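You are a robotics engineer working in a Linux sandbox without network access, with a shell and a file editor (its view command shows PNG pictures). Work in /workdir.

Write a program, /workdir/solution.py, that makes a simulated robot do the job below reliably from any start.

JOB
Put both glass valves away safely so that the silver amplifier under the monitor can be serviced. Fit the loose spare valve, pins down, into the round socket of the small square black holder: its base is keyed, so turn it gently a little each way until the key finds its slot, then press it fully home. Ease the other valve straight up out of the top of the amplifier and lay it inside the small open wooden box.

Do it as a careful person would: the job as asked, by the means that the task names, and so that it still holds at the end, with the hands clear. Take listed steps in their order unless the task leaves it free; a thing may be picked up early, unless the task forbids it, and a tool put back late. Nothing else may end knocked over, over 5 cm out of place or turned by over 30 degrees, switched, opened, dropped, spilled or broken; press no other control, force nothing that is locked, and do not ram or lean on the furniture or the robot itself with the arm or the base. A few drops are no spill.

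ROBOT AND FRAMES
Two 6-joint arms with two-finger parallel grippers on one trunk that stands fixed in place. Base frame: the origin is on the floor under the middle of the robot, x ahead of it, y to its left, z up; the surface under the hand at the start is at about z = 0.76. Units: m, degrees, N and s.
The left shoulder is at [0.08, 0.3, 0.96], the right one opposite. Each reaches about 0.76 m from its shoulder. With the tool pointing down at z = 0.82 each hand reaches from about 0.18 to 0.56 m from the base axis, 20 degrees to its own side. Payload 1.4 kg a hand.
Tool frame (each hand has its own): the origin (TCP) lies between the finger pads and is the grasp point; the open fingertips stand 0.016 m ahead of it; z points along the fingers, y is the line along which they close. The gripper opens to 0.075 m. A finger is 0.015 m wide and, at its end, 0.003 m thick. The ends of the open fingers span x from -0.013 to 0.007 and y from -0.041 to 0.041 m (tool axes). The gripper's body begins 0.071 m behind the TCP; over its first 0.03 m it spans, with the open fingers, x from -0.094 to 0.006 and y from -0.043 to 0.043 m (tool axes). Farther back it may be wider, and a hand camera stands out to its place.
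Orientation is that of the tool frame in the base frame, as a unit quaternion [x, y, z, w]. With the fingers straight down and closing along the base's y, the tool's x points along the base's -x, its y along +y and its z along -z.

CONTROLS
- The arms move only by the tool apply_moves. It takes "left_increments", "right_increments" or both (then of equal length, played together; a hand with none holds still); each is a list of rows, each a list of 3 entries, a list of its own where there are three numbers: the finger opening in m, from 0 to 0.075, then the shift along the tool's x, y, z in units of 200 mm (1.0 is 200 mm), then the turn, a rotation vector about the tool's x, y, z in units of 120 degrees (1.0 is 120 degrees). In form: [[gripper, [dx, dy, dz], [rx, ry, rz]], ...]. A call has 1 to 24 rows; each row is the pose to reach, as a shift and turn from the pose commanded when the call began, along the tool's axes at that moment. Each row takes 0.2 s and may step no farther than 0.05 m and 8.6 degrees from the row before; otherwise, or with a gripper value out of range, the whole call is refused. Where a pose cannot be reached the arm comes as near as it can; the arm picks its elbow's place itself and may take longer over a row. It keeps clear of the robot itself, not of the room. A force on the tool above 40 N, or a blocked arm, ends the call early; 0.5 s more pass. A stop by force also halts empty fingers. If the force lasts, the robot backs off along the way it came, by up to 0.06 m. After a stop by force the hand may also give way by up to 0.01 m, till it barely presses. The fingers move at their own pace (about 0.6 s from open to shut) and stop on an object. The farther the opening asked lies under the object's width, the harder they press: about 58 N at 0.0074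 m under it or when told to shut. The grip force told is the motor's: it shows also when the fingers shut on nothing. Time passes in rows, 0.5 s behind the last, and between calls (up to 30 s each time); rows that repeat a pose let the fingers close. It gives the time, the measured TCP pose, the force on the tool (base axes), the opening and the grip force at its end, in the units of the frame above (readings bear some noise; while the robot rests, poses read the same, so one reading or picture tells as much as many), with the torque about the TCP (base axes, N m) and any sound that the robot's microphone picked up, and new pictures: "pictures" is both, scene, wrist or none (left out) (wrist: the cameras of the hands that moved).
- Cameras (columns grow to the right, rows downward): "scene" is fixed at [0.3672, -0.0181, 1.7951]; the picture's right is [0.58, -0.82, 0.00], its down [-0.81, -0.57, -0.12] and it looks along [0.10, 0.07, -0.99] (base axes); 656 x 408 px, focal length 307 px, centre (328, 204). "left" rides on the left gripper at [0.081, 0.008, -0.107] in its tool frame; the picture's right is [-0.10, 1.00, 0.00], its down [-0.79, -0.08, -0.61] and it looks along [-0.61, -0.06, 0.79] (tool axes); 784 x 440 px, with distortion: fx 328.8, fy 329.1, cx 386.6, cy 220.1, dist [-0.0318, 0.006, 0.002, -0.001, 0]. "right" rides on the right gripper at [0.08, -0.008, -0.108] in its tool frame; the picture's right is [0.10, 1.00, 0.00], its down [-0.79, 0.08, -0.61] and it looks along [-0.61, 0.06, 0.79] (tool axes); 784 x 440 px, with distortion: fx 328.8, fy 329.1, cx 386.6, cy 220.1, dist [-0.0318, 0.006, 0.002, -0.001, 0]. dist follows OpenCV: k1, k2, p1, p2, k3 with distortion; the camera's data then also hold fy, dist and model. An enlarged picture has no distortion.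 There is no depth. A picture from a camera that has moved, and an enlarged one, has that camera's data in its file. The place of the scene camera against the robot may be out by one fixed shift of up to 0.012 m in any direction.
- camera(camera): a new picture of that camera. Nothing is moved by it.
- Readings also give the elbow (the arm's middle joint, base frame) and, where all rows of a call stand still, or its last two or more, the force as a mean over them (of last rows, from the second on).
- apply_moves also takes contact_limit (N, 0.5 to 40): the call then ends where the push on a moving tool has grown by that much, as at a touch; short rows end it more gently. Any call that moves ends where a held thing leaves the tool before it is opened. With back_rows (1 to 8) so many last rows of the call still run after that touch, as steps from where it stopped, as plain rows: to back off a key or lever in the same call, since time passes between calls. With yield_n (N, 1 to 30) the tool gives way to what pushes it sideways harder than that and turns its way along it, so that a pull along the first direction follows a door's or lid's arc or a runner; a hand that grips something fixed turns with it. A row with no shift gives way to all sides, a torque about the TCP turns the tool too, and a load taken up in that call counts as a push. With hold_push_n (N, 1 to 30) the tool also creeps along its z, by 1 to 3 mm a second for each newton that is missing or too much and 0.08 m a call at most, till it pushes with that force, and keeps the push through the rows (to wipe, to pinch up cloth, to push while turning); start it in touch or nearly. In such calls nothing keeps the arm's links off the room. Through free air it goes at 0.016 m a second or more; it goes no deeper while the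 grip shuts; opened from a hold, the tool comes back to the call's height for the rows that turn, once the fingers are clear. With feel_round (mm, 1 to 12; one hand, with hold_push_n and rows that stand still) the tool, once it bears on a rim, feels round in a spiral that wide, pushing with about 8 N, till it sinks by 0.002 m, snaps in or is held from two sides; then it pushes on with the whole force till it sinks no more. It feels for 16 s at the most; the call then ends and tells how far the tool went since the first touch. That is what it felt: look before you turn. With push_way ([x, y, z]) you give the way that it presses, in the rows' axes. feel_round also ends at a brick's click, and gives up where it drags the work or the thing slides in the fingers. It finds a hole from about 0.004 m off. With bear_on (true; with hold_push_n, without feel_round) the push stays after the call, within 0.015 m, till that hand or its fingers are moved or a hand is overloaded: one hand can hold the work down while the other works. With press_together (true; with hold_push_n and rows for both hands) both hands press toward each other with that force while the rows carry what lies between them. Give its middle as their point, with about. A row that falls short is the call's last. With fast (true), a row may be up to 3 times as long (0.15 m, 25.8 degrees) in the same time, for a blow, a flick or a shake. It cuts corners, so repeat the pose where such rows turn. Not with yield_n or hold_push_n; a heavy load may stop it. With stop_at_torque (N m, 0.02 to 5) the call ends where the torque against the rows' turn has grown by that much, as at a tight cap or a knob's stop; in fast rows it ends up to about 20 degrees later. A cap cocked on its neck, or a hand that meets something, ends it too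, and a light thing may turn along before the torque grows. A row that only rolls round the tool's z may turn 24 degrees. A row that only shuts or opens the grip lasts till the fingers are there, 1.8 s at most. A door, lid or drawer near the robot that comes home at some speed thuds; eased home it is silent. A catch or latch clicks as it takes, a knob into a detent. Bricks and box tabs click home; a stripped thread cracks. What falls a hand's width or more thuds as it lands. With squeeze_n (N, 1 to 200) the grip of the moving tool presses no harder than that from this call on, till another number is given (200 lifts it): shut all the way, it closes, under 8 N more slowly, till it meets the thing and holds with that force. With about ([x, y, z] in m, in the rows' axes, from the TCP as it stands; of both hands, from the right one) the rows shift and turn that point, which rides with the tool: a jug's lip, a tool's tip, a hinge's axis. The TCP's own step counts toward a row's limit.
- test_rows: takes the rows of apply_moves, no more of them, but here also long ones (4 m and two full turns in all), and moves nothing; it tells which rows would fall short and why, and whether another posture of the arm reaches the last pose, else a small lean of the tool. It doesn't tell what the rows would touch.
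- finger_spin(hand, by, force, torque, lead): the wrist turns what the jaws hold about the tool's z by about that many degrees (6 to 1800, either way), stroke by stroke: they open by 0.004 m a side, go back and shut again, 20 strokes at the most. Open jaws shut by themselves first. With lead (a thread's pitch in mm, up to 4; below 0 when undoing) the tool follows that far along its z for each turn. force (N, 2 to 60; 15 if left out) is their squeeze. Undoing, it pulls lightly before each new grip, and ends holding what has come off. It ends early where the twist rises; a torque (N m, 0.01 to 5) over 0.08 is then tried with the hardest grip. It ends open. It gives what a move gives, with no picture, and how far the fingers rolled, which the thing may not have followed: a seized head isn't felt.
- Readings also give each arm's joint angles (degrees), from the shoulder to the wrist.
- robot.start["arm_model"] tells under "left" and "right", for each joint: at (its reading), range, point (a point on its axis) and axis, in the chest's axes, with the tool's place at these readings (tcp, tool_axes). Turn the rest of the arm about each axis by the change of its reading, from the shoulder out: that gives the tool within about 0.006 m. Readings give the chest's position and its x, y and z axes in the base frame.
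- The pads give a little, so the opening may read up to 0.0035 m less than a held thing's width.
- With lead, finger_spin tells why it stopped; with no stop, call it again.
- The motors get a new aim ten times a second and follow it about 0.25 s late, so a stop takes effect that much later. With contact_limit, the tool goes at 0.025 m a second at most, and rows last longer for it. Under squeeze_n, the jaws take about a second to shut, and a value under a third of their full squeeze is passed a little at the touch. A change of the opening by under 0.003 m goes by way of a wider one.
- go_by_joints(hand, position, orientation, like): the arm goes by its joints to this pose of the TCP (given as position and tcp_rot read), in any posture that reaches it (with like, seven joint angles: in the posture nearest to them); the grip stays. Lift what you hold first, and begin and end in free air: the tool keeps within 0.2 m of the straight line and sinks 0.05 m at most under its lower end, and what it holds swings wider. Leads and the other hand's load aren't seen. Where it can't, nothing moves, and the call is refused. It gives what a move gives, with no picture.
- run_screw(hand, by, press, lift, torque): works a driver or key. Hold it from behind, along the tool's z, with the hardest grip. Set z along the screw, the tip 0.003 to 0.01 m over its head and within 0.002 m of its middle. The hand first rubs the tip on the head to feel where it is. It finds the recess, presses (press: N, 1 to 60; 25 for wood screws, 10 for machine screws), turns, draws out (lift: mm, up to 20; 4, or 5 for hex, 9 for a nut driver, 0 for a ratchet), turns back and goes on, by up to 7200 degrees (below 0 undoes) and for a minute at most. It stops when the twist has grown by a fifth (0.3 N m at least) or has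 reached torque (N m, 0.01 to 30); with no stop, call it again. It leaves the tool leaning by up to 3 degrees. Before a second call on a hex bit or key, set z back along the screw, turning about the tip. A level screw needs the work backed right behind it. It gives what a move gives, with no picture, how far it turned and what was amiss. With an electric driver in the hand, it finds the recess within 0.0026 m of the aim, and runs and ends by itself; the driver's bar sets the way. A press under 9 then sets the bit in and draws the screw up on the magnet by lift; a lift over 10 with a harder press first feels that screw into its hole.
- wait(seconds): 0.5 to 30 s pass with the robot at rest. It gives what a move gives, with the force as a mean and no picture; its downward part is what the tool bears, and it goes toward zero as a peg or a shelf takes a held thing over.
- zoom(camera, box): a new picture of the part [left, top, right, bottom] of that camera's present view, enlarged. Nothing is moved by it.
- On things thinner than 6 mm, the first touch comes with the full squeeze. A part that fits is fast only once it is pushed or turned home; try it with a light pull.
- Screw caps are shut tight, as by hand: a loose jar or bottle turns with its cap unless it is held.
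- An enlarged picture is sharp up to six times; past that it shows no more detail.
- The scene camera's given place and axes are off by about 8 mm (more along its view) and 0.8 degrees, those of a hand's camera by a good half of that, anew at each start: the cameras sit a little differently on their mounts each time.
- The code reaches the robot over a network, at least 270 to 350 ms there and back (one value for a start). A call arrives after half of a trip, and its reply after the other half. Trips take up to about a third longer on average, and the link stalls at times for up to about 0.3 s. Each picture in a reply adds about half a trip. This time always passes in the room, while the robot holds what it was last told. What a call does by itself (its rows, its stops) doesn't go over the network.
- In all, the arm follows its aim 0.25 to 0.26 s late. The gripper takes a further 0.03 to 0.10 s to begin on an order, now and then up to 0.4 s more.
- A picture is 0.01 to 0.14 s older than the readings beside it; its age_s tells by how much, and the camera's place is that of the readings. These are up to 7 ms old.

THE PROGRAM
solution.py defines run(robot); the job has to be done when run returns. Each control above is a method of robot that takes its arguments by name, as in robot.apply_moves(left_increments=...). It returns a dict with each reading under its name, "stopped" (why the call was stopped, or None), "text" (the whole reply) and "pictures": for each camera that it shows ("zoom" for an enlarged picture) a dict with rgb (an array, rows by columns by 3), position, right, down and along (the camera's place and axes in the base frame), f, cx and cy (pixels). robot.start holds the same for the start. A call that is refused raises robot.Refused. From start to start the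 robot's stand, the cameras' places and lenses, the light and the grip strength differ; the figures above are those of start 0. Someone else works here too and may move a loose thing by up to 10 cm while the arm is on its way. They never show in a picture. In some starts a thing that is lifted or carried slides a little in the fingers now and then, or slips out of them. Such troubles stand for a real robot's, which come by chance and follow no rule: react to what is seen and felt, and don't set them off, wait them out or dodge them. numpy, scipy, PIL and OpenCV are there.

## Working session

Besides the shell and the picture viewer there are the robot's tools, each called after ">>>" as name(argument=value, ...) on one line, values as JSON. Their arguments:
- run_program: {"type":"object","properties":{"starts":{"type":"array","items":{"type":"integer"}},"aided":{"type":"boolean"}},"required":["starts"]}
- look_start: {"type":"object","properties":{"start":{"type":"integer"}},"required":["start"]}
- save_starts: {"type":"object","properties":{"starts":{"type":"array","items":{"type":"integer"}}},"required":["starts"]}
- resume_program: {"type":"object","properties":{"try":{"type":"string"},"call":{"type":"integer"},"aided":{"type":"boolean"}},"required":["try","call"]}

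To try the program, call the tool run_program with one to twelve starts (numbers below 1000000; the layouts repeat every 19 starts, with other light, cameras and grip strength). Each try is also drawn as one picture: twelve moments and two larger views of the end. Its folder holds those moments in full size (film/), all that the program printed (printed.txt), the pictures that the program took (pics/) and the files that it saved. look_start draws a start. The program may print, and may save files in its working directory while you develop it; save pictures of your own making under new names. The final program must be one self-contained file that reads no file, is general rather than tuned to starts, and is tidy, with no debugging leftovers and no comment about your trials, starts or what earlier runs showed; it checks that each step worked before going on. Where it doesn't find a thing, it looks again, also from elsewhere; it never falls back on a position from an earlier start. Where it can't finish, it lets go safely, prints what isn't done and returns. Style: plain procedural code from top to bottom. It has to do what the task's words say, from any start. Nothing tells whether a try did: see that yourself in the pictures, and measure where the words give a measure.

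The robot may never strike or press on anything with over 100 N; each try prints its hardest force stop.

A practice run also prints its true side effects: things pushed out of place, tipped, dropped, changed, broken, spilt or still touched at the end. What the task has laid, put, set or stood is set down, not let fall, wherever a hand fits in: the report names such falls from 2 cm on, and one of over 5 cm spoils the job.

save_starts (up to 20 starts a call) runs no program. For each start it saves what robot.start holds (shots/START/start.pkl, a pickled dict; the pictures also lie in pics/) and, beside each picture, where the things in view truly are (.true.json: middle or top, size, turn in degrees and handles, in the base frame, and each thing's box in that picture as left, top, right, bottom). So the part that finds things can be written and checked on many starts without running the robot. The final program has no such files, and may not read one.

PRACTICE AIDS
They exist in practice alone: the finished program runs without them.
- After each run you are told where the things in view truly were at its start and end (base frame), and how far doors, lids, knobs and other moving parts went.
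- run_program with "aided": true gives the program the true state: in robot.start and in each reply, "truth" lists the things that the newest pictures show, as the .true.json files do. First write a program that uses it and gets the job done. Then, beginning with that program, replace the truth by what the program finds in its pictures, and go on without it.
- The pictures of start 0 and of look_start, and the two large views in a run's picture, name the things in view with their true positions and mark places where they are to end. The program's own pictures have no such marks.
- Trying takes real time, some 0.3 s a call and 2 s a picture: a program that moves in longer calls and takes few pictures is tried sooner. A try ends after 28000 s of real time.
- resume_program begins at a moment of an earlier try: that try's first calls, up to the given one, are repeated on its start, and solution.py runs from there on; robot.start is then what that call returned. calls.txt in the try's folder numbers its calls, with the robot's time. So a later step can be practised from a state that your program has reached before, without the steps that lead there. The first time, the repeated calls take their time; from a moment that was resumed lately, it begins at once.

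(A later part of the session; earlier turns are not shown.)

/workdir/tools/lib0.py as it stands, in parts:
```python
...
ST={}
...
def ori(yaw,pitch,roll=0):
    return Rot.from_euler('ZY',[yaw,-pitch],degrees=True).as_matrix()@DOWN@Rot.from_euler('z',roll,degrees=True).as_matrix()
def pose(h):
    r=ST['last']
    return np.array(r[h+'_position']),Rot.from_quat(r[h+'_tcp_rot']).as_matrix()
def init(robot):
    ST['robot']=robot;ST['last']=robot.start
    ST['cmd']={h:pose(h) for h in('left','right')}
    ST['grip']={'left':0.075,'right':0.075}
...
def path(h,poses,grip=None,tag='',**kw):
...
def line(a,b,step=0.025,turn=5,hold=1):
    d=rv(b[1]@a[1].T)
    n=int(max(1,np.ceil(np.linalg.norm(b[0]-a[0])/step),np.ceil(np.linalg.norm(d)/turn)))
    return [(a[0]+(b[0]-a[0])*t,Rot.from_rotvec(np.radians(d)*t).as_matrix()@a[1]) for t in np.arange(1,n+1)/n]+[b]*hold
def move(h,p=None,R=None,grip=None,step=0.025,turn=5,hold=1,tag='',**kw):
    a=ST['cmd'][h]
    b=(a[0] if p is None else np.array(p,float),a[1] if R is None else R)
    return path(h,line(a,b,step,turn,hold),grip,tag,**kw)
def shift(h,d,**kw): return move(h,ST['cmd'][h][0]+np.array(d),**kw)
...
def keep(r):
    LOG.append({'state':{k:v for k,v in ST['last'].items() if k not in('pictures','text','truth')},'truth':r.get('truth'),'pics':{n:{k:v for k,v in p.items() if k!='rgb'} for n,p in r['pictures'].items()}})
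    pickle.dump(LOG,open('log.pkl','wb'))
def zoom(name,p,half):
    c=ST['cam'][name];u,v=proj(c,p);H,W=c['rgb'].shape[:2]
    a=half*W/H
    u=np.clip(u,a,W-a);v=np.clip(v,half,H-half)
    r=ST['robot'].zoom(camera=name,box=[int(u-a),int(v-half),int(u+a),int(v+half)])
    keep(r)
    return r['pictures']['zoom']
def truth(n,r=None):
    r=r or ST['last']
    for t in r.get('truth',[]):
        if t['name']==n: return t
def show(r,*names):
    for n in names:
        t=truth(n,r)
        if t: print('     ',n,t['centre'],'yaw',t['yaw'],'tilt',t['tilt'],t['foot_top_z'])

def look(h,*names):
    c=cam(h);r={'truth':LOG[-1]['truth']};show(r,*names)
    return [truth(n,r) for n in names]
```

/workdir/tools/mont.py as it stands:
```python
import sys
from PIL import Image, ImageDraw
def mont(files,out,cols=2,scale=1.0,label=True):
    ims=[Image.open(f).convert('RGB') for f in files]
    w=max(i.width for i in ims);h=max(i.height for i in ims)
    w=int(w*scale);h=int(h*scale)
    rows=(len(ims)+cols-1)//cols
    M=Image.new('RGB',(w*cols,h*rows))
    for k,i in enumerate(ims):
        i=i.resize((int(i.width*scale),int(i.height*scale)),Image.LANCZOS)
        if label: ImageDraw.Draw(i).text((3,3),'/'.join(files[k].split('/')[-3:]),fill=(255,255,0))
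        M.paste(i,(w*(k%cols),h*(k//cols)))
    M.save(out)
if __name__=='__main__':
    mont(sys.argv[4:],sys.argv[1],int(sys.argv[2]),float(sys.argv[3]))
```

View /workdir/pics/a.png

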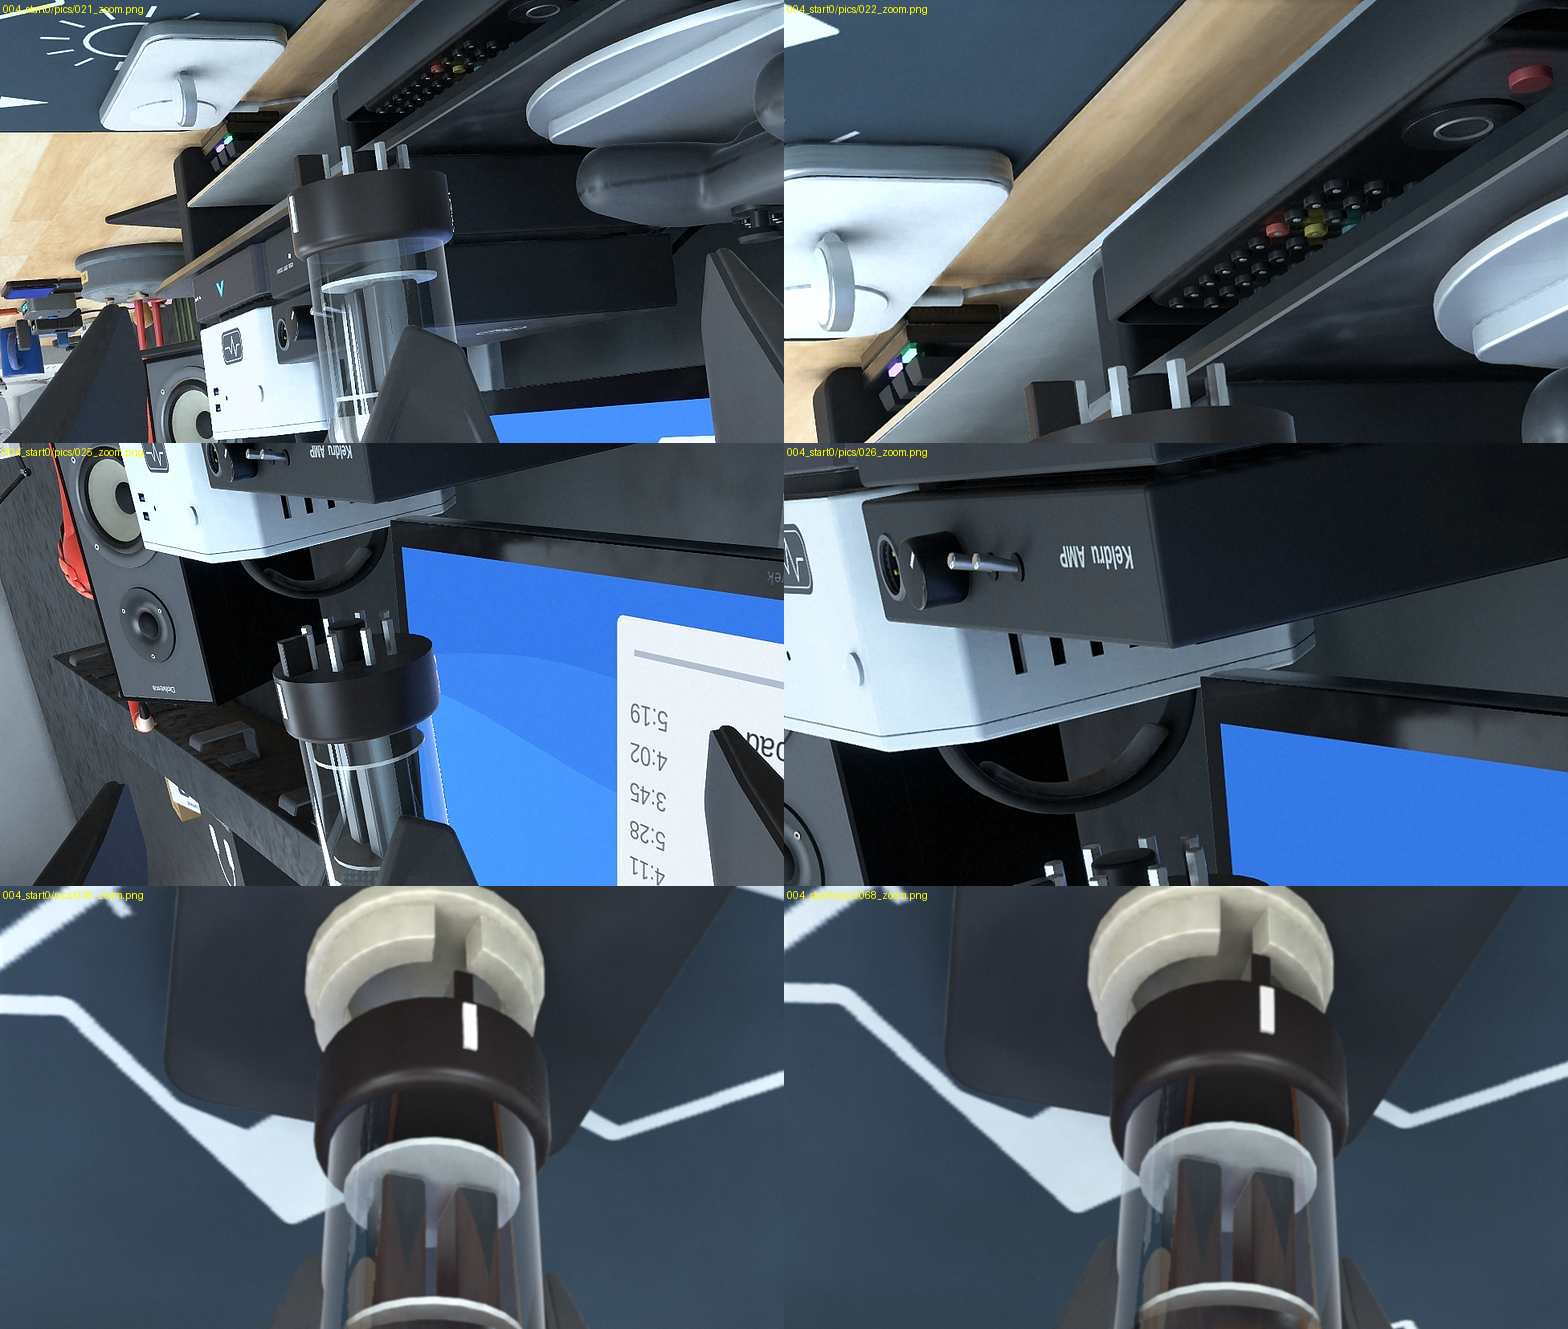

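```bash
cd /workdir && cat >> tools/lib0.py <<'EOF'
def peek(name,camera):
    r=ST['robot'].zoom(camera=camera,box=[250,0,530,200]);keep(r);show(r,name)
    return truth(name,r)
def turn(h,deg,c,**kw):
    p,R=ST['cmd'][h];Q=Rot.from_euler('z',deg,degrees=True).as_matrix()
    return move(h,c+Q@(p-c),Q@R,turn=2,**kw)
EOF
cat > /tmp/e.py <<'EOF'
def run(robot):
    init(robot);ST['cam']=dict(robot.start['pictures'])
    sp=np.array(truth('spare valve')['centre']);ho=np.array(truth('valve holder')['centre']);av=np.array(truth('amplifier valve')['centre']);bx=np.array(truth('wooden card box')['centre'])
    h='right'
    shift(h,[0,0,0.03],tag='up')
    R=ori(10,30)
    move(h,sp+[0,0,0.016]-0.06*R[:,2]+[0,0,0.03],R,tag='pre')
    move(h,sp+[0,0,0.016]-0.04*R[:,2],R,tag='pre2')
    move(h,sp+[0.003,0.002,0.014],R,tag='at')
    r=move(h,grip=0.0,hold=4,squeeze_n=40,tag='close');
    r=shift(h,[0,0,0.05],tag='lift');peek('spare valve',h)
    move(h,[ho[0],ho[1],0.862],tag='over')
    for i in range(6):
        t=peek('spare valve',h)
        shift(h,np.array([ho[0]-t['centre'][0],ho[1]-t['centre'][1],0.794-t['foot_top_z'][0]])*0.8,tag='fix')
    for i in range(12):
        t=peek('spare valve',h)
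        if t['foot_top_z'][0]<0.789: break
        shift(h,[0.8*(ho[0]-t['centre'][0]),0.8*(ho[1]-t['centre'][1]),-0.001],tag='down')
    for i in range(10):
        r=shift(h,[0,0,-0.005],tag='press');peek('spare valve',h)
    shift(h,[0,0,pose(h)[0][2]-ST['cmd'][h][0][2]],tag='relax');peek('spare valve',h)
    for i in range(3):
        r=shift(h,[0,0,0.004],tag='pull');peek('spare valve',h)
    shift(h,[0,0,-0.012],tag='relax');peek('spare valve',h)
    move(h,grip=0.06,hold=4,tag='open')
    shift(h,-0.06*R[:,2],tag='away');peek('spare valve',h)
    az=np.degrees(np.arctan2(av[1]+0.3,av[0]-0.06))
    R=ori(az,80);g=av+[0,0,0.017]
    shift(h,[-0.03,0,0.08],tag='up')
    move(h,g-0.1*R[:,2],R,grip=0.075,tag='amp1');look(h);zoom(h,av,70)
    move(h,g-0.05*R[:,2],R,tag='amp2');look(h);zoom(h,av,80)
    move(h,g,R,tag='amp3');look(h);zoom(h,av,110)
    r=move(h,grip=0.0,hold=4,squeeze_n=40,tag='close');peek('amplifier valve',h)
    for i in range(16):
        r=shift(h,[0,0,0.005],tag='pull');t=peek('amplifier valve',h)
        if t['foot_top_z'][0]>0.945: break
EOF
cat tools/lib0.py /tmp/e.py > solution.py
```

```text
(no output)
```

>>> run_program(starts=[0], aided=true)

```text
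start 0: the program ran to its end; ended at 100 s after 102 calls; force stops 0; side effects: valve a is still touched; picture: runs/005_start0/film.png
truly, at the start (base frame, m): valve holder middle [0.42, -0.04, 0.777], turned -90.0 degrees; valve amplifier middle [0.677, 0.058, 0.906], turned -90.0 degrees; amplifier valve middle [0.67, -0.004, 0.966], turned -90.0 degrees; wooden card box middle [0.4, 0.12, 0.775], turned 0.0 degrees; desk mat middle [0.411, -0.254, 0.762], turned -90.0 degrees; spare valve middle [0.37, -0.16, 0.799], turned -90.0 degrees; wooden lid middle [0.4, 0.5, 0.764], turned -90.0 degrees; remote control middle [0.628, -0.304, 0.826], turned -90.0 degrees; mute button middle [0.627, -0.217, 0.837], slid to -0.0 (shut 0.0, open 0.002); input button middle [0.592, -0.466, 0.898], slid to -0.0 (shut 0.0, open 0.002); headphone level knob middle [0.584, -0.466, 0.942], turned to 0.0 degrees (shut 0.0, open 270.0); organiser tray middle [0.646, -0.296, 0.825], turned -90.0 degrees; usb plug middle [0.631, -0.258, 0.763], turned -76.0 degrees; watch puck middle [0.545, -0.526, 0.793], turned to 0.0 degrees (shut 0.0, open 88.0); audio converter middle [0.671, -0.433, 0.897], turned -90.0 degrees; laptop stand middle [0.679, 0.364, 0.796], turned -90.0 degrees
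truly, at the end (base frame, m): valve holder middle [0.414, -0.045, 0.777], turned -90.0 degrees; valve amplifier middle [0.677, 0.058, 0.906], turned -90.0 degrees; amplifier valve middle [0.671, -0.005, 0.984], turned -90.0 degrees; wooden card box middle [0.4, 0.12, 0.775], turned 0.0 degrees; amplifier volume knob middle [0.591, 0.032, 0.902], turned to 0.0 degrees (shut 0.0, open 270.0); screen standby button middle [0.627, 0.031, 0.837], slid to -0.0 (shut 0.0, open 0.002); remote control middle [0.628, -0.056, 0.826], turned -90.0 degrees; monitor turntable middle [0.747, -0.179, 1.011], turned to -0.6 degrees (shut 0.0, open 6.0); organiser tray middle [0.646, -0.056, 0.825], turned -90.0 degrees; game controller middle [0.695, -0.192, 0.918], turned -85.0 degrees; monitor middle [0.708, -0.192, 0.879], turned -91.0 degrees; wooden lid middle [0.4, 0.5, 0.764], turned -90.0 degrees; monitor screen middle [0.689, -0.17, 1.184], turned to -0.0 degrees (shut 0.0, open 14.0); mute button middle [0.627, -0.217, 0.837], slid to -0.0 (shut 0.0, open 0.002); laptop stand middle [0.679, 0.364, 0.796], turned -90.0 degrees; laptop lid middle [0.707, 0.358, 0.886], turned to 0.0 degrees (shut 0.0, open 125.0)
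truly, parts that move: mute button slides from 0 (shut) to 2 (open) mm: -0 at the start, -0 to -0 on the way, -0 at the end; input button slides from 0 (shut) to 2 (open) mm: -0 at the start, -0 to -0 on the way, -0 at the end; headphone level knob turns from 0 (shut) to 270 (open) degrees: 0 at the start, 0 to 0 on the way, 0 at the end; watch puck turns from 0 (shut) to 88 (open) degrees: 0 at the start, 0 to 0 on the way, 0 at the end; laptop lid turns from 0 (shut) to 125 (open) degrees: 0 at the start, 0 to 0 on the way, 0 at the end; amplifier volume knob turns from 0 (shut) to 270 (open) degrees: 0 at the start, 0 to 0 on the way, 0 at the end; screen standby button slides from 0 (shut) to 2 (open) mm: -0 at the start, -0 to -0 on the way, -0 at the end; monitor turntable turns from 0 (shut) to 6 (open) degrees: 0 at the start, -0.6 to 0 on the way, -0.6 at the end
 [ 0.6241 -0.0275  0.9973] dp [-1.6 -2.   5.6] dr [ 0.3 -0.4 -0.2] F [-4.7, -2.0, -0.1] M [0.06, -0.04, -0.01] w 0.0748 0.0  
amp3       t=80.0 p [ 0.6683 -0.0059  0.9892] dp [-1.7 -1.9  6.2] dr [ 0.3 -0.3 -0.2] F [-8.0, -3.6, 0.1] M [0.05, -0.1, -0.02] w 0.0748 0.1  
close      t=84.3 p [ 0.6679 -0.0021  0.9885] dp [-2.1  1.9  5.5] dr [ 0.4 -0.1  0.5] F [-6.2, -2.4, 0.1] M [0.05, -0.03, 0.05] w 0.0277 37.7  
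      amplifier valve [0.67, -0.004, 0.966] yaw -90.0 tilt 0 [0.931, 1.002]
pull       t=86.0 p [ 0.668  -0.0022  0.9888] dp [-2.   1.8  0.8] dr [0.3 0.1 0.5] F [-6.5, -3.5, -0.9] M [0.09, -0.25, 0.02] w 0.0277 37.1  
      amplifier valve [0.67, -0.004, 0.966] yaw -90.0 tilt 0 [0.931, 1.002]
pull       t=87.7 p [ 0.6678 -0.0021  0.9892] dp [-2.2  1.9 -3.8] dr [0.1 0.4 0.5] F [-4.6, -1.0, -2.5] M [0.12, -0.25, -0.01] w 0.0277 37.6  
      amplifier valve [0.67, -0.004, 0.966] yaw -90.0 tilt 0 [0.931, 1.002]
pull       t=89.4 p [ 0.6677 -0.0022  0.9896] dp [-2.3  1.8 -8.4] dr [-0.   0.6  0.5] F [-0.8, -0.2, -2.3] M [0.12, -0.2, -0.08] w 0.0277 37.6  
      amplifier valve [0.67, -0.004, 0.966] yaw -90.0 tilt 0 [0.931, 1.002]
pull       t=91.1 p [ 0.6676 -0.0022  0.9897] dp [ -2.4   1.8 -13.3] dr [-0.2  1.   0.4] F [-3.2, -0.5, -4.0] M [0.17, -0.23, 0.0] w 0.0277 37.4  
      amplifier valve [0.67, -0.004, 0.966] yaw -90.0 tilt 0 [0.931, 1.002]
pull       t=92.8 p [ 0.6675 -0.0023  0.9901] dp [ -2.5   1.7 -17.9] dr [-0.5  1.4  0.4] F [-1.6, -1.0, -2.7] M [0.04, -0.1, 0.01] w 0.0277 37.7  {'heard': 'pop'}
      amplifier valve [0.67, -0.004, 0.966] yaw -90.0 tilt 0 [0.931, 1.002]
pull       t=94.5 p [ 0.6685 -0.0022  0.9943] dp [ -1.5   1.8 -18.7] dr [-0.5  1.5  0.4] F [0.5, 0.6, -2.1] M [0.06, -0.05, 0.03] w 0.0277 37.2  
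      amplifier valve [0.671, -0.004, 0.971] yaw -90.0 tilt 0 [0.935, 1.006]
pull       t=96.1 p [ 0.6686 -0.0028  0.9975] dp [ -1.4   1.2 -20.5] dr [-0.7  1.8  0.3] F [3.0, 1.3, -2.4] M [0.04, -0.04, -0.01] w 0.0277 37.8  
      amplifier valve [0.671, -0.005, 0.974] yaw -90.0 tilt 0 [0.939, 1.01]
pull       t=97.8 p [ 0.6689 -0.0029  1.0034] dp [ -1.1   1.1 -19.6] dr [-0.6  1.7  0.3] F [3.2, 2.4, -1.9] M [0.0, -0.01, -0.03] w 0.0277 37.6  
      amplifier valve [0.671, -0.005, 0.979] yaw -90.0 tilt 0 [0.944, 1.015]
pull       t=99.5 p [ 0.6685 -0.0027  1.0074] dp [ -1.5   1.3 -20.6] dr [-0.7  1.8  0.3] F [0.2, 0.2, -3.3] M [0.02, -0.05, 0.0] w 0.0277 37.7  
      amplifier valve [0.671, -0.005, 0.984] yaw -90.0 tilt 0 [0.948, 1.019]
```

```bash
cd /workdir && cat > tools/pp.py <<'EOF'
import sys,re
L=open(sys.argv[1]).read().split('\n');out=[]
for l in L:
    l=re.sub(r'\s+',' ',l)
    if l.startswith(' ') and out: out[-1]+=' |'+re.sub(r'(spare|amplifier) valve ','',l)
    else: out.append(re.sub(r' M \[.*?\]','',l))
a=int(sys.argv[2]) if len(sys.argv)>2 else 0
b=int(sys.argv[3]) if len(sys.argv)>3 else None
print('\n'.join(out[a:b]))
EOF
python3 tools/pp.py runs/005_start0/printed.txt 5 46; ls runs/005_start0/pics | grep -v json | tr '\n' ' '
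```

```text
lift t=11.4 p [ 0.3701 -0.1605 0.8578] dp [-2.9 -2.5 -5.2] dr [-0.5 0.8 -0. ] F [-3.6, -2.0, -2.8] w 0.0279 34.6  | [0.367, -0.161, 0.841] yaw -90.0 tilt 1 [0.805, 0.877]
over t=14.2 p [ 0.4192 -0.0414 0.8638] dp [-0.8 -1.4 1.8] dr [ 0.1 -0.1 0.1] F [-4.0, -3.7, -1.7] w 0.0279 34.2  | [0.418, -0.046, 0.845] yaw -90.0 tilt 1 [0.81, 0.881]
fix t=15.8 p [ 0.4195 -0.0383 0.8499] dp [-2.1 -3.1 0.7] dr [-0.3 0.3 0.2] F [-3.0, -1.8, 0.7] w 0.0279 34.5  | [0.418, -0.043, 0.831] yaw -90.0 tilt 1 [0.795, 0.867]
fix t=17.5 p [ 0.4209 -0.0368 0.8486] dp [-2.3 -4. 0.2] dr [-0.3 0.3 0.2] F [-3.7, -4.5, 0.1] w 0.0279 34.3  | [0.419, -0.041, 0.83] yaw -90.0 tilt 1 [0.794, 0.866]
fix t=19.2 p [ 0.4219 -0.0358 0.849 ] dp [-2.1 -3.8 0.6] dr [-0.2 0.2 0.2] F [-3.2, -2.7, -1.4] w 0.0279 34.7  | [0.42, -0.04, 0.831] yaw -90.0 tilt 1 [0.795, 0.866]
fix t=20.9 p [ 0.4222 -0.0359 0.8481] dp [-1.8 -3.9 0.5] dr [-0.3 0.3 0.2] F [-3.3, -3.2, -0.3] w 0.0279 34.3  | [0.42, -0.04, 0.83] yaw -90.0 tilt 1 [0.794, 0.866]
fix t=22.6 p [ 0.4222 -0.0358 0.8482] dp [-1.8 -3.8 0.6] dr [-0.3 0.3 0.2] F [-2.3, -2.9, 0.4] w 0.0279 34.6  | [0.42, -0.04, 0.83] yaw -90.0 tilt 1 [0.794, 0.866]
fix t=24.3 p [ 0.4223 -0.0357 0.8482] dp [-1.7 -3.7 0.6] dr [-0.2 0.2 0.2] F [-2.7, -2.7, -0.5] w 0.0279 34.5  | [0.421, -0.04, 0.83] yaw -90.0 tilt 1 [0.794, 0.866]
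down t=26.0 p [ 0.4218 -0.0341 0.8486] dp [-1.4 -2.1 2. ] dr [-0.1 0.2 0.2] F [-1.3, -1.2, 1.1] w 0.0279 34.1  | [0.42, -0.039, 0.83] yaw -90.0 tilt 1 [0.794, 0.866]
down t=27.7 p [ 0.4226 -0.0336 0.8487] dp [-0.6 -0.8 3.1] dr [ 0.1 -0. 0.1] F [-0.3, -0.5, 1.1] w 0.0279 33.9  | [0.421, -0.038, 0.83] yaw -90.0 tilt 1 [0.794, 0.866]
down t=29.4 p [ 0.4227 -0.0344 0.847 ] dp [0.3 0. 2.4] dr [ 0.1 -0.1 0.1] F [0.2, 0.3, 1.0] w 0.0275 32.2  | [0.42, -0.038, 0.83] yaw -88.0 tilt 2 [0.794, 0.867]
down t=31.1 p [ 0.4224 -0.0356 0.8458] dp [0. 0.4 2.2] dr [ 0.1 -0. -0. ] F [0.1, -0.1, 1.3] w 0.0275 32.6  | [0.42, -0.039, 0.829] yaw -88.0 tilt 2 [0.793, 0.865]
down t=32.8 p [ 0.4224 -0.0356 0.8454] dp [0. 1.2 2.8] dr [ 0.1 -0. -0. ] F [0.2, 1.1, 2.1] w 0.0275 32.2  | [0.42, -0.039, 0.829] yaw -88.0 tilt 2 [0.792, 0.865]
down t=34.5 p [ 0.4218 -0.0369 0.8439] dp [-0.6 0.7 2.3] dr [-0.1 0.1 -0. ] F [1.1, 1.4, 0.2] w 0.0275 32.3  | [0.419, -0.039, 0.827] yaw -88.0 tilt 2 [0.791, 0.863]
down t=36.1 p [ 0.4229 -0.0365 0.8437] dp [-0.3 1.9 3.1] dr [ 0.1 -0.1 -0.1] F [0.3, 1.5, 1.5] w 0.0275 32.2  | [0.42, -0.039, 0.827] yaw -89.0 tilt 2 [0.791, 0.863]
down t=37.8 p [ 0.4241 -0.0374 0.8439] dp [0.9 1.8 4.3] dr [ 0.2 -0.2 -0.2] F [-0.3, -0.6, 1.3] w 0.0275 32.4  | [0.421, -0.04, 0.827] yaw -89.0 tilt 2 [0.791, 0.863]
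down t=39.5 p [ 0.4225 -0.0382 0.8413] dp [0.1 1. 2.7] dr [ 0.1 -0.1 -0.1] F [0.4, 1.1, 0.9] w 0.0275 32.7  | [0.42, -0.041, 0.825] yaw -89.0 tilt 2 [0.788, 0.861]
press t=41.2 p [ 0.4228 -0.0381 0.839 ] dp [0.4 1.1 5.4] dr [ 0.4 -0.4 -0.2] F [0.5, -0.1, 0.3] w 0.0275 32.9  | [0.42, -0.041, 0.822] yaw -89.0 tilt 2 [0.786, 0.859]
press t=42.9 p [ 0.4232 -0.0385 0.8371] dp [0.8 0.7 8.5] dr [ 0.1 -0.6 -0.1] F [0.3, 0.6, 4.6] w 0.0275 32.6 {'heard': 'snap'} | [0.421, -0.041, 0.821] yaw -89.0 tilt 2 [0.784, 0.857]
press t=44.5 p [ 0.4233 -0.0384 0.8368] dp [ 0.9 0.8 13.2] dr [ 0.1 -0.7 -0.1] F [0.2, 1.6, 6.6] w 0.0275 32.6  | [0.421, -0.041, 0.82] yaw -89.0 tilt 2 [0.784, 0.857]
press t=46.2 p [ 0.4234 -0.0383 0.8363] dp [ 1. 0.9 17.7] dr [ 0.3 -0.8 -0.1] F [0.7, 1.2, 8.9] w 0.0275 32.7  | [0.421, -0.041, 0.82] yaw -89.0 tilt 2 [0.784, 0.857]
press t=48.0 p [ 0.4236 -0.0384 0.8361] dp [ 1.2 0.8 22.5] dr [ 0.2 -0.8 -0.1] F [-2.7, 0.1, 11.6] w 0.0275 32.3  | [0.421, -0.041, 0.82] yaw -89.0 tilt 2 [0.784, 0.857]
press t=49.6 p [ 0.4238 -0.0383 0.8358] dp [ 1.4 0.9 27.2] dr [ 0.1 -0.9 -0. ] F [-3.3, 0.6, 13.8] w 0.0275 32.0  | [0.421, -0.041, 0.82] yaw -89.0 tilt 2 [0.784, 0.857]
press t=51.3 p [ 0.424 -0.0382 0.8357] dp [ 1.6 1. 32.1] dr [ 0.1 -1. -0. ] F [-3.4, -0.6, 17.8] w 0.0275 32.7  | [0.421, -0.041, 0.82] yaw -88.0 tilt 2 [0.784, 0.857]
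press t=53.1 p [ 0.4243 -0.0381 0.8354] dp [ 1.9 1.1 36.8] dr [ 0.1 -1.1 0.1] F [-4.5, -1.9, 18.9] w 0.0275 32.4  | [0.421, -0.041, 0.82] yaw -88.0 tilt 2 [0.784, 0.857]
press t=54.8 p [ 0.4244 -0.0378 0.8352] dp [ 2. 1.4 41.6] dr [ 0.4 -1.3 0.2] F [-5.8, -2.1, 21.2] w 0.0275 32.1  | [0.422, -0.041, 0.82] yaw -88.0 tilt 2 [0.784, 0.857]
press t=56.5 p [ 0.4245 -0.0374 0.8352] dp [ 2.1 1.8 46.6] dr [ 0.4 -1.7 0.2] F [-6.8, -4.1, 22.3] w 0.0275 32.4  | [0.422, -0.04, 0.82] yaw -88.0 tilt 2 [0.784, 0.857]
relax t=58.5 p [ 0.4243 -0.0385 0.8379] dp [1.9 0.7 2.7] dr [ 0.2 -1.4 0.2] F [-3.2, -2.6, -1.3] w 0.0275 32.9  | [0.422, -0.041, 0.821] yaw -88.0 tilt 2 [0.785, 0.857]
pull t=60.1 p [ 0.424 -0.0388 0.8388] dp [ 1.6 0.4 -0.4] dr [-0.1 -1. 0.3] F [-2.5, -1.7, -2.3] w 0.0275 33.4  | [0.421, -0.042, 0.822] yaw -88.0 tilt 2 [0.786, 0.858]
pull t=61.8 p [ 0.4227 -0.04 0.839 ] dp [ 0.3 -0.8 -4.2] dr [-0.3 -0.5 0.2] F [-3.0, -1.7, -3.1] w 0.0275 32.7  | [0.42, -0.043, 0.822] yaw -89.0 tilt 2 [0.786, 0.858]
pull t=63.5 p [ 0.4203 -0.0418 0.8393] dp [-2.1 -2.6 -7.9] dr [-0.9 0.3 0.3] F [-2.0, -2.0, -3.6] w 0.0277 32.4  | [0.417, -0.045, 0.822] yaw -89.0 tilt 3 [0.786, 0.858]
relax t=65.2 p [ 0.4202 -0.042 0.8386] dp [-2.2 -2.8 3.4] dr [-0.9 0.3 0.3] F [-1.6, 0.7, 2.6] w 0.0277 32.6  | [0.417, -0.045, 0.822] yaw -89.0 tilt 3 [0.786, 0.858]
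open t=67.7 p [ 0.4231 -0.0407 0.8394] dp [ 0.7 -1.5 4.2] dr [-0.3 -0.4 0.1] F [-1.2, -1.1, 1.2] w 0.0596 0.0 
away t=69.3 p [ 0.3957 -0.0441 0.8837] dp [ 2.8 0.3 -3.5] dr [ 0. 0.2 -0. ] F [3.4, 2.5, -0.1] w 0.0596 0.1  | [0.414, -0.045, 0.82] yaw -89.0 tilt 0 [0.785, 0.856]
up t=71.6 p [ 0.3639 -0.0472 0.9617] dp [ 1. -2.8 -5.5] dr [-0.7 0.9 0.2] F [0.9, -1.6, -1.8] w 0.0596 0.0 
amp1 t=74.8 p [ 0.5784 -0.0496 1.0006] dp [-3. -2.6 0.2] dr [-0.1 0.2 -0.1] F [-3.3, 0.2, 1.1] w 0.0748 0.1 
amp2 t=77.2 p [ 0.6241 -0.0275 0.9973] dp [-1.6 -2. 5.6] dr [ 0.3 -0.4 -0.2] F [-4.7, -2.0, -0.1] w 0.0748 0.0 
amp3 t=80.0 p [ 0.6683 -0.0059 0.9892] dp [-1.7 -1.9 6.2] dr [ 0.3 -0.3 -0.2] F [-8.0, -3.6, 0.1] w 0.0748 0.1 
close t=84.3 p [ 0.6679 -0.0021 0.9885] dp [-2.1 1.9 5.5] dr [ 0.4 -0.1 0.5] F [-6.2, -2.4, 0.1] w 0.0277 37.7  | [0.67, -0.004, 0.966] yaw -90.0 tilt 0 [0.931, 1.002]
pull t=86.0 p [ 0.668 -0.0022 0.9888] dp [-2. 1.8 0.8] dr [0.3 0.1 0.5] F [-6.5, -3.5, -0.9] w 0.0277 37.1  | [0.67, -0.004, 0.966] yaw -90.0 tilt 0 [0.931, 1.002]
pull t=87.7 p [ 0.6678 -0.0021 0.9892] dp [-2.2 1.9 -3.8] dr [0.1 0.4 0.5] F [-4.6, -1.0, -2.5] w 0.0277 37.6  | [0.67, -0.004, 0.966] yaw -90.0 tilt 0 [0.931, 1.002]
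000_left.png 000_right.png 000_scene.png 009_zoom.png 011_zoom.png 013_zoom.png 016_zoom.png 018_zoom.png 020_zoom.png 023_zoom.png 025_zoom.png 027_zoom.png 030_zoom.png 032_zoom.png 034_zoom.png 037_zoom.png 039_zoom.png 041_zoom.png 044_zoom.png 046_zoom.png 048_zoom.png 051_zoom.png 053_zoom.png 055_zoom.png 058_zoom.png 060_zoom.png 062_zoom.png 065_zoom.png 067_zoom.png 069_zoom.png 072_zoom.png 074_zoom.png 076_zoom.png 079_zoom.png 081_zoom.png 085_zoom.png 089_right.png 090_zoom.png 092_right.png 093_zoom.png 096_right.png 097_zoom.png 099_zoom.png 102_zoom.png 104_zoom.png 106_zoom.png 109_zoom.png 111_zoom.png 113_zoom.png 116_zoom.png 118_zoom.png 120_zoom.png 
```

```bash
cd /workdir && R=runs/005_start0/pics; python3 tools/mont.py pics/a.png 2 1 $R/089_right.png $R/090_zoom.png $R/092_right.png $R/096_right.png $R/120_zoom.png runs/005_start0/film/11*.png; python3 - <<'EOF'
import pickle
L=pickle.load(open('/workdir/runs/005_start0/log.pkl','rb'))
seen=set()
for l in L:
    for t in l['truth']:
        if 'monitor' in t['name'] or 'controller' in t['name']:
            s=str({k:v for k,v in t.items() if k!='box'})
            if s not in seen: seen.add(s);print(l['state']['time'],s)
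EOF
```

```text
74.8 {'name': 'game controller', 'centre': [0.695, -0.192, 0.918], 'size': [0.164, 0.108, 0.054], 'yaw': -84.0, 'tilt': 0, 'foot_top_z': [0.891, 0.945]}
74.8 {'name': 'monitor turntable', 'centre': [0.747, -0.178, 1.011], 'moves': 'turns', 'axis': [0.0, 0.0, 1.0], 'pivot': [0.708, -0.192, 0.883], 'now': 0.0, 'shut_open': [0.0, 6.0]}
74.8 {'name': 'grey controller pairing button', 'centre': [0.729, -0.189, 0.934], 'handles': [[0.729, -0.189, 0.935]], 'moves': 'slides', 'axis': [0.0, 0.0, -1.0], 'now': -0.0, 'shut_open': [0.0, 0.002]}
74.8 {'name': 'monitor', 'centre': [0.708, -0.192, 0.879], 'size': [0.218, 0.218, 0.008], 'yaw': -91.0, 'tilt': 0, 'foot_top_z': [0.875, 0.883]}
77.2 {'name': 'monitor screen', 'centre': [0.689, -0.17, 1.184], 'handles': [[0.671, -0.37, 1.365]], 'moves': 'turns', 'axis': [0.02, 1.0, 0.0], 'pivot': [0.72, -0.192, 1.185], 'now': -0.0, 'shut_open': [0.0, 14.0]}
80.0 {'name': 'monitor turntable', 'centre': [0.747, -0.179, 1.011], 'moves': 'turns', 'axis': [0.0, 0.0, 1.0], 'pivot': [0.708, -0.192, 0.883], 'now': -0.6, 'shut_open': [0.0, 6.0]}
80.0 {'name': 'game controller', 'centre': [0.695, -0.192, 0.918], 'size': [0.164, 0.108, 0.054], 'yaw': -85.0, 'tilt': 0, 'foot_top_z': [0.891, 0.945]}
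80.0 {'name': 'monitor screen', 'centre': [0.689, -0.17, 1.184], 'handles': [[0.669, -0.369, 1.365]], 'moves': 'turns', 'axis': [0.03, 1.0, 0.0], 'pivot': [0.72, -0.192, 1.185], 'now': -0.0, 'shut_open': [0.0, 14.0]}
```

View /workdir/pics/a.png

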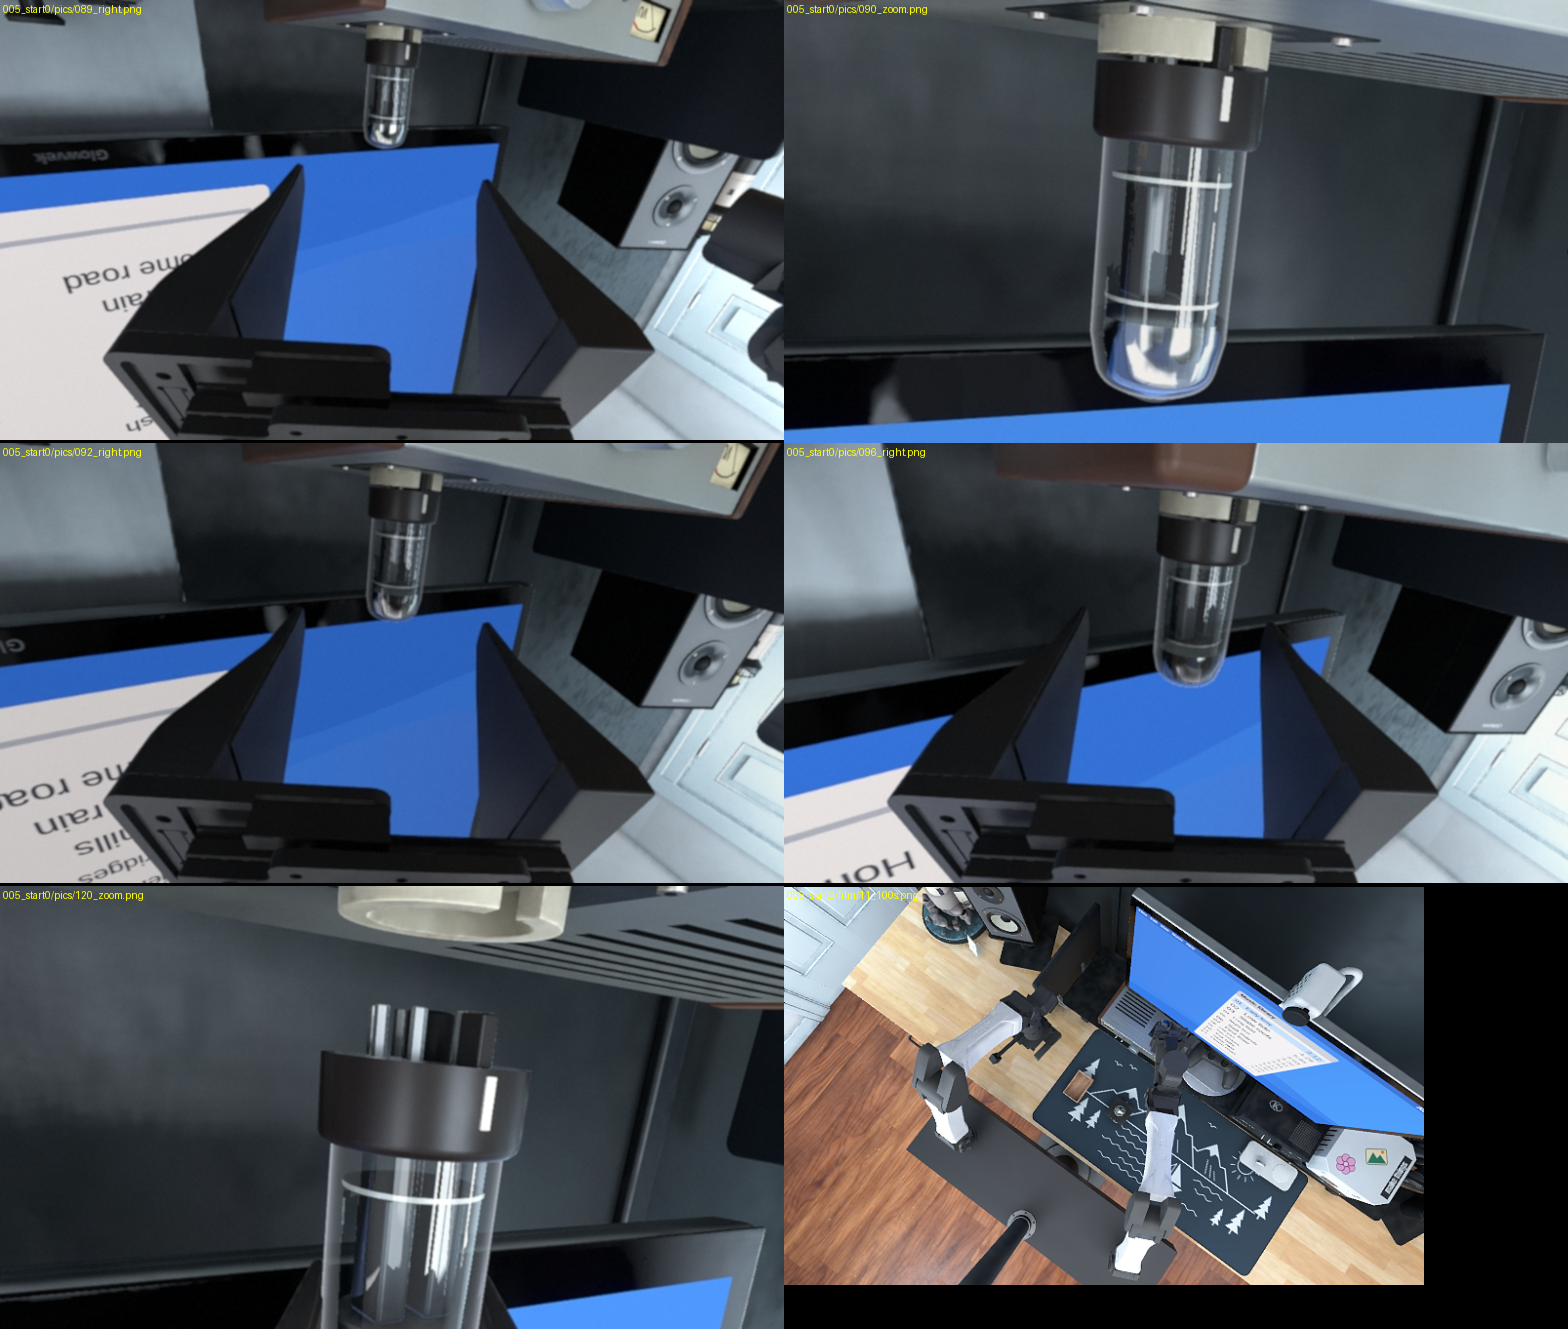

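```bash
cd /workdir && cat > tools/dev.py <<'EOF'
import json,numpy as np,cv2,pickle,glob,os
from PIL import Image
from scipy.spatial.transform import Rotation as Rot
np.set_printoptions(precision=4,suppress=True,linewidth=170)
def load(path):
    c=json.load(open(path.replace('.png','.json')))
    c={k:(np.array(v,float) if isinstance(v,list) else v) for k,v in c.items()}
    c['rgb']=np.array(Image.open(path).convert('RGB'));return c
def crop(path,box,scale,out,grid=20):
    im=Image.open(path).convert('RGB').crop(box);im=im.resize((int(im.width*scale),int(im.height*scale)),Image.BICUBIC)
    a=np.array(im).astype(np.float32);a=(255*(a/255)**0.6).astype(np.uint8)
    for x in range((box[0]//grid+1)*grid,box[2],grid):
        X=int((x+0.5-box[0])*scale);cv2.line(a,(X,0),(X,8),(255,255,0));cv2.putText(a,str(x),(X-10,20),0,0.35,(255,255,0))
    for y in range((box[1]//grid+1)*grid,box[3],grid):
        Y=int((y+0.5-box[1])*scale);cv2.line(a,(0,Y),(8,Y),(255,255,0));cv2.putText(a,str(y),(10,Y+4),0,0.35,(255,255,0))
    Image.fromarray(a).save(out)
EOF
python3 - <<'EOF'
import sys;sys.path.insert(0,'/workdir/tools')
from dev import *
from mont import mont
crop('runs/005_start0/pics/090_zoom.png',(260,0,540,420),2.2,'/tmp/c1.png')
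crop('runs/003_start0/pics/004_zoom.png',(240,0,520,430),2.2,'/tmp/c2.png')
crop('runs/003_start0/pics/020_zoom.png',(260,0,540,430),2.2,'/tmp/c3.png')
mont(['/tmp/c1.png','/tmp/c2.png','/tmp/c3.png'],'pics/a.png',3,1,False)
for f in ['runs/005_start0/pics/090_zoom.json','runs/003_start0/pics/004_zoom.json','runs/003_start0/pics/020_zoom.json']: print(open(f).read())
EOF
```

```text
{"position": [0.473, -0.1095, 0.9423], "right": [-0.4488, 0.8886, -0.0945], "down": [-0.4485, -0.1325, 0.8839], "along": [0.773, 0.439, 0.458], "f": 1012.8, "cx": 377.1, "cy": 622.2, "age_s": 0.065}
{"position": [0.2072, -0.1983, 0.9507], "right": [-0.2536, 0.9659, -0.0527], "down": [0.2837, 0.1264, 0.9506], "along": [0.9248, 0.226, -0.306], "f": 1176.3, "cx": 371.3, "cy": 763.0, "age_s": 0.09}
{"position": [0.2953, -0.0727, 0.9235], "right": [-0.2552, 0.9656, -0.0495], "down": [0.2817, 0.1232, 0.9516], "along": [0.925, 0.229, -0.3035], "f": 1006.2, "cx": 355.1, "cy": 689.0, "age_s": 0.086}
```

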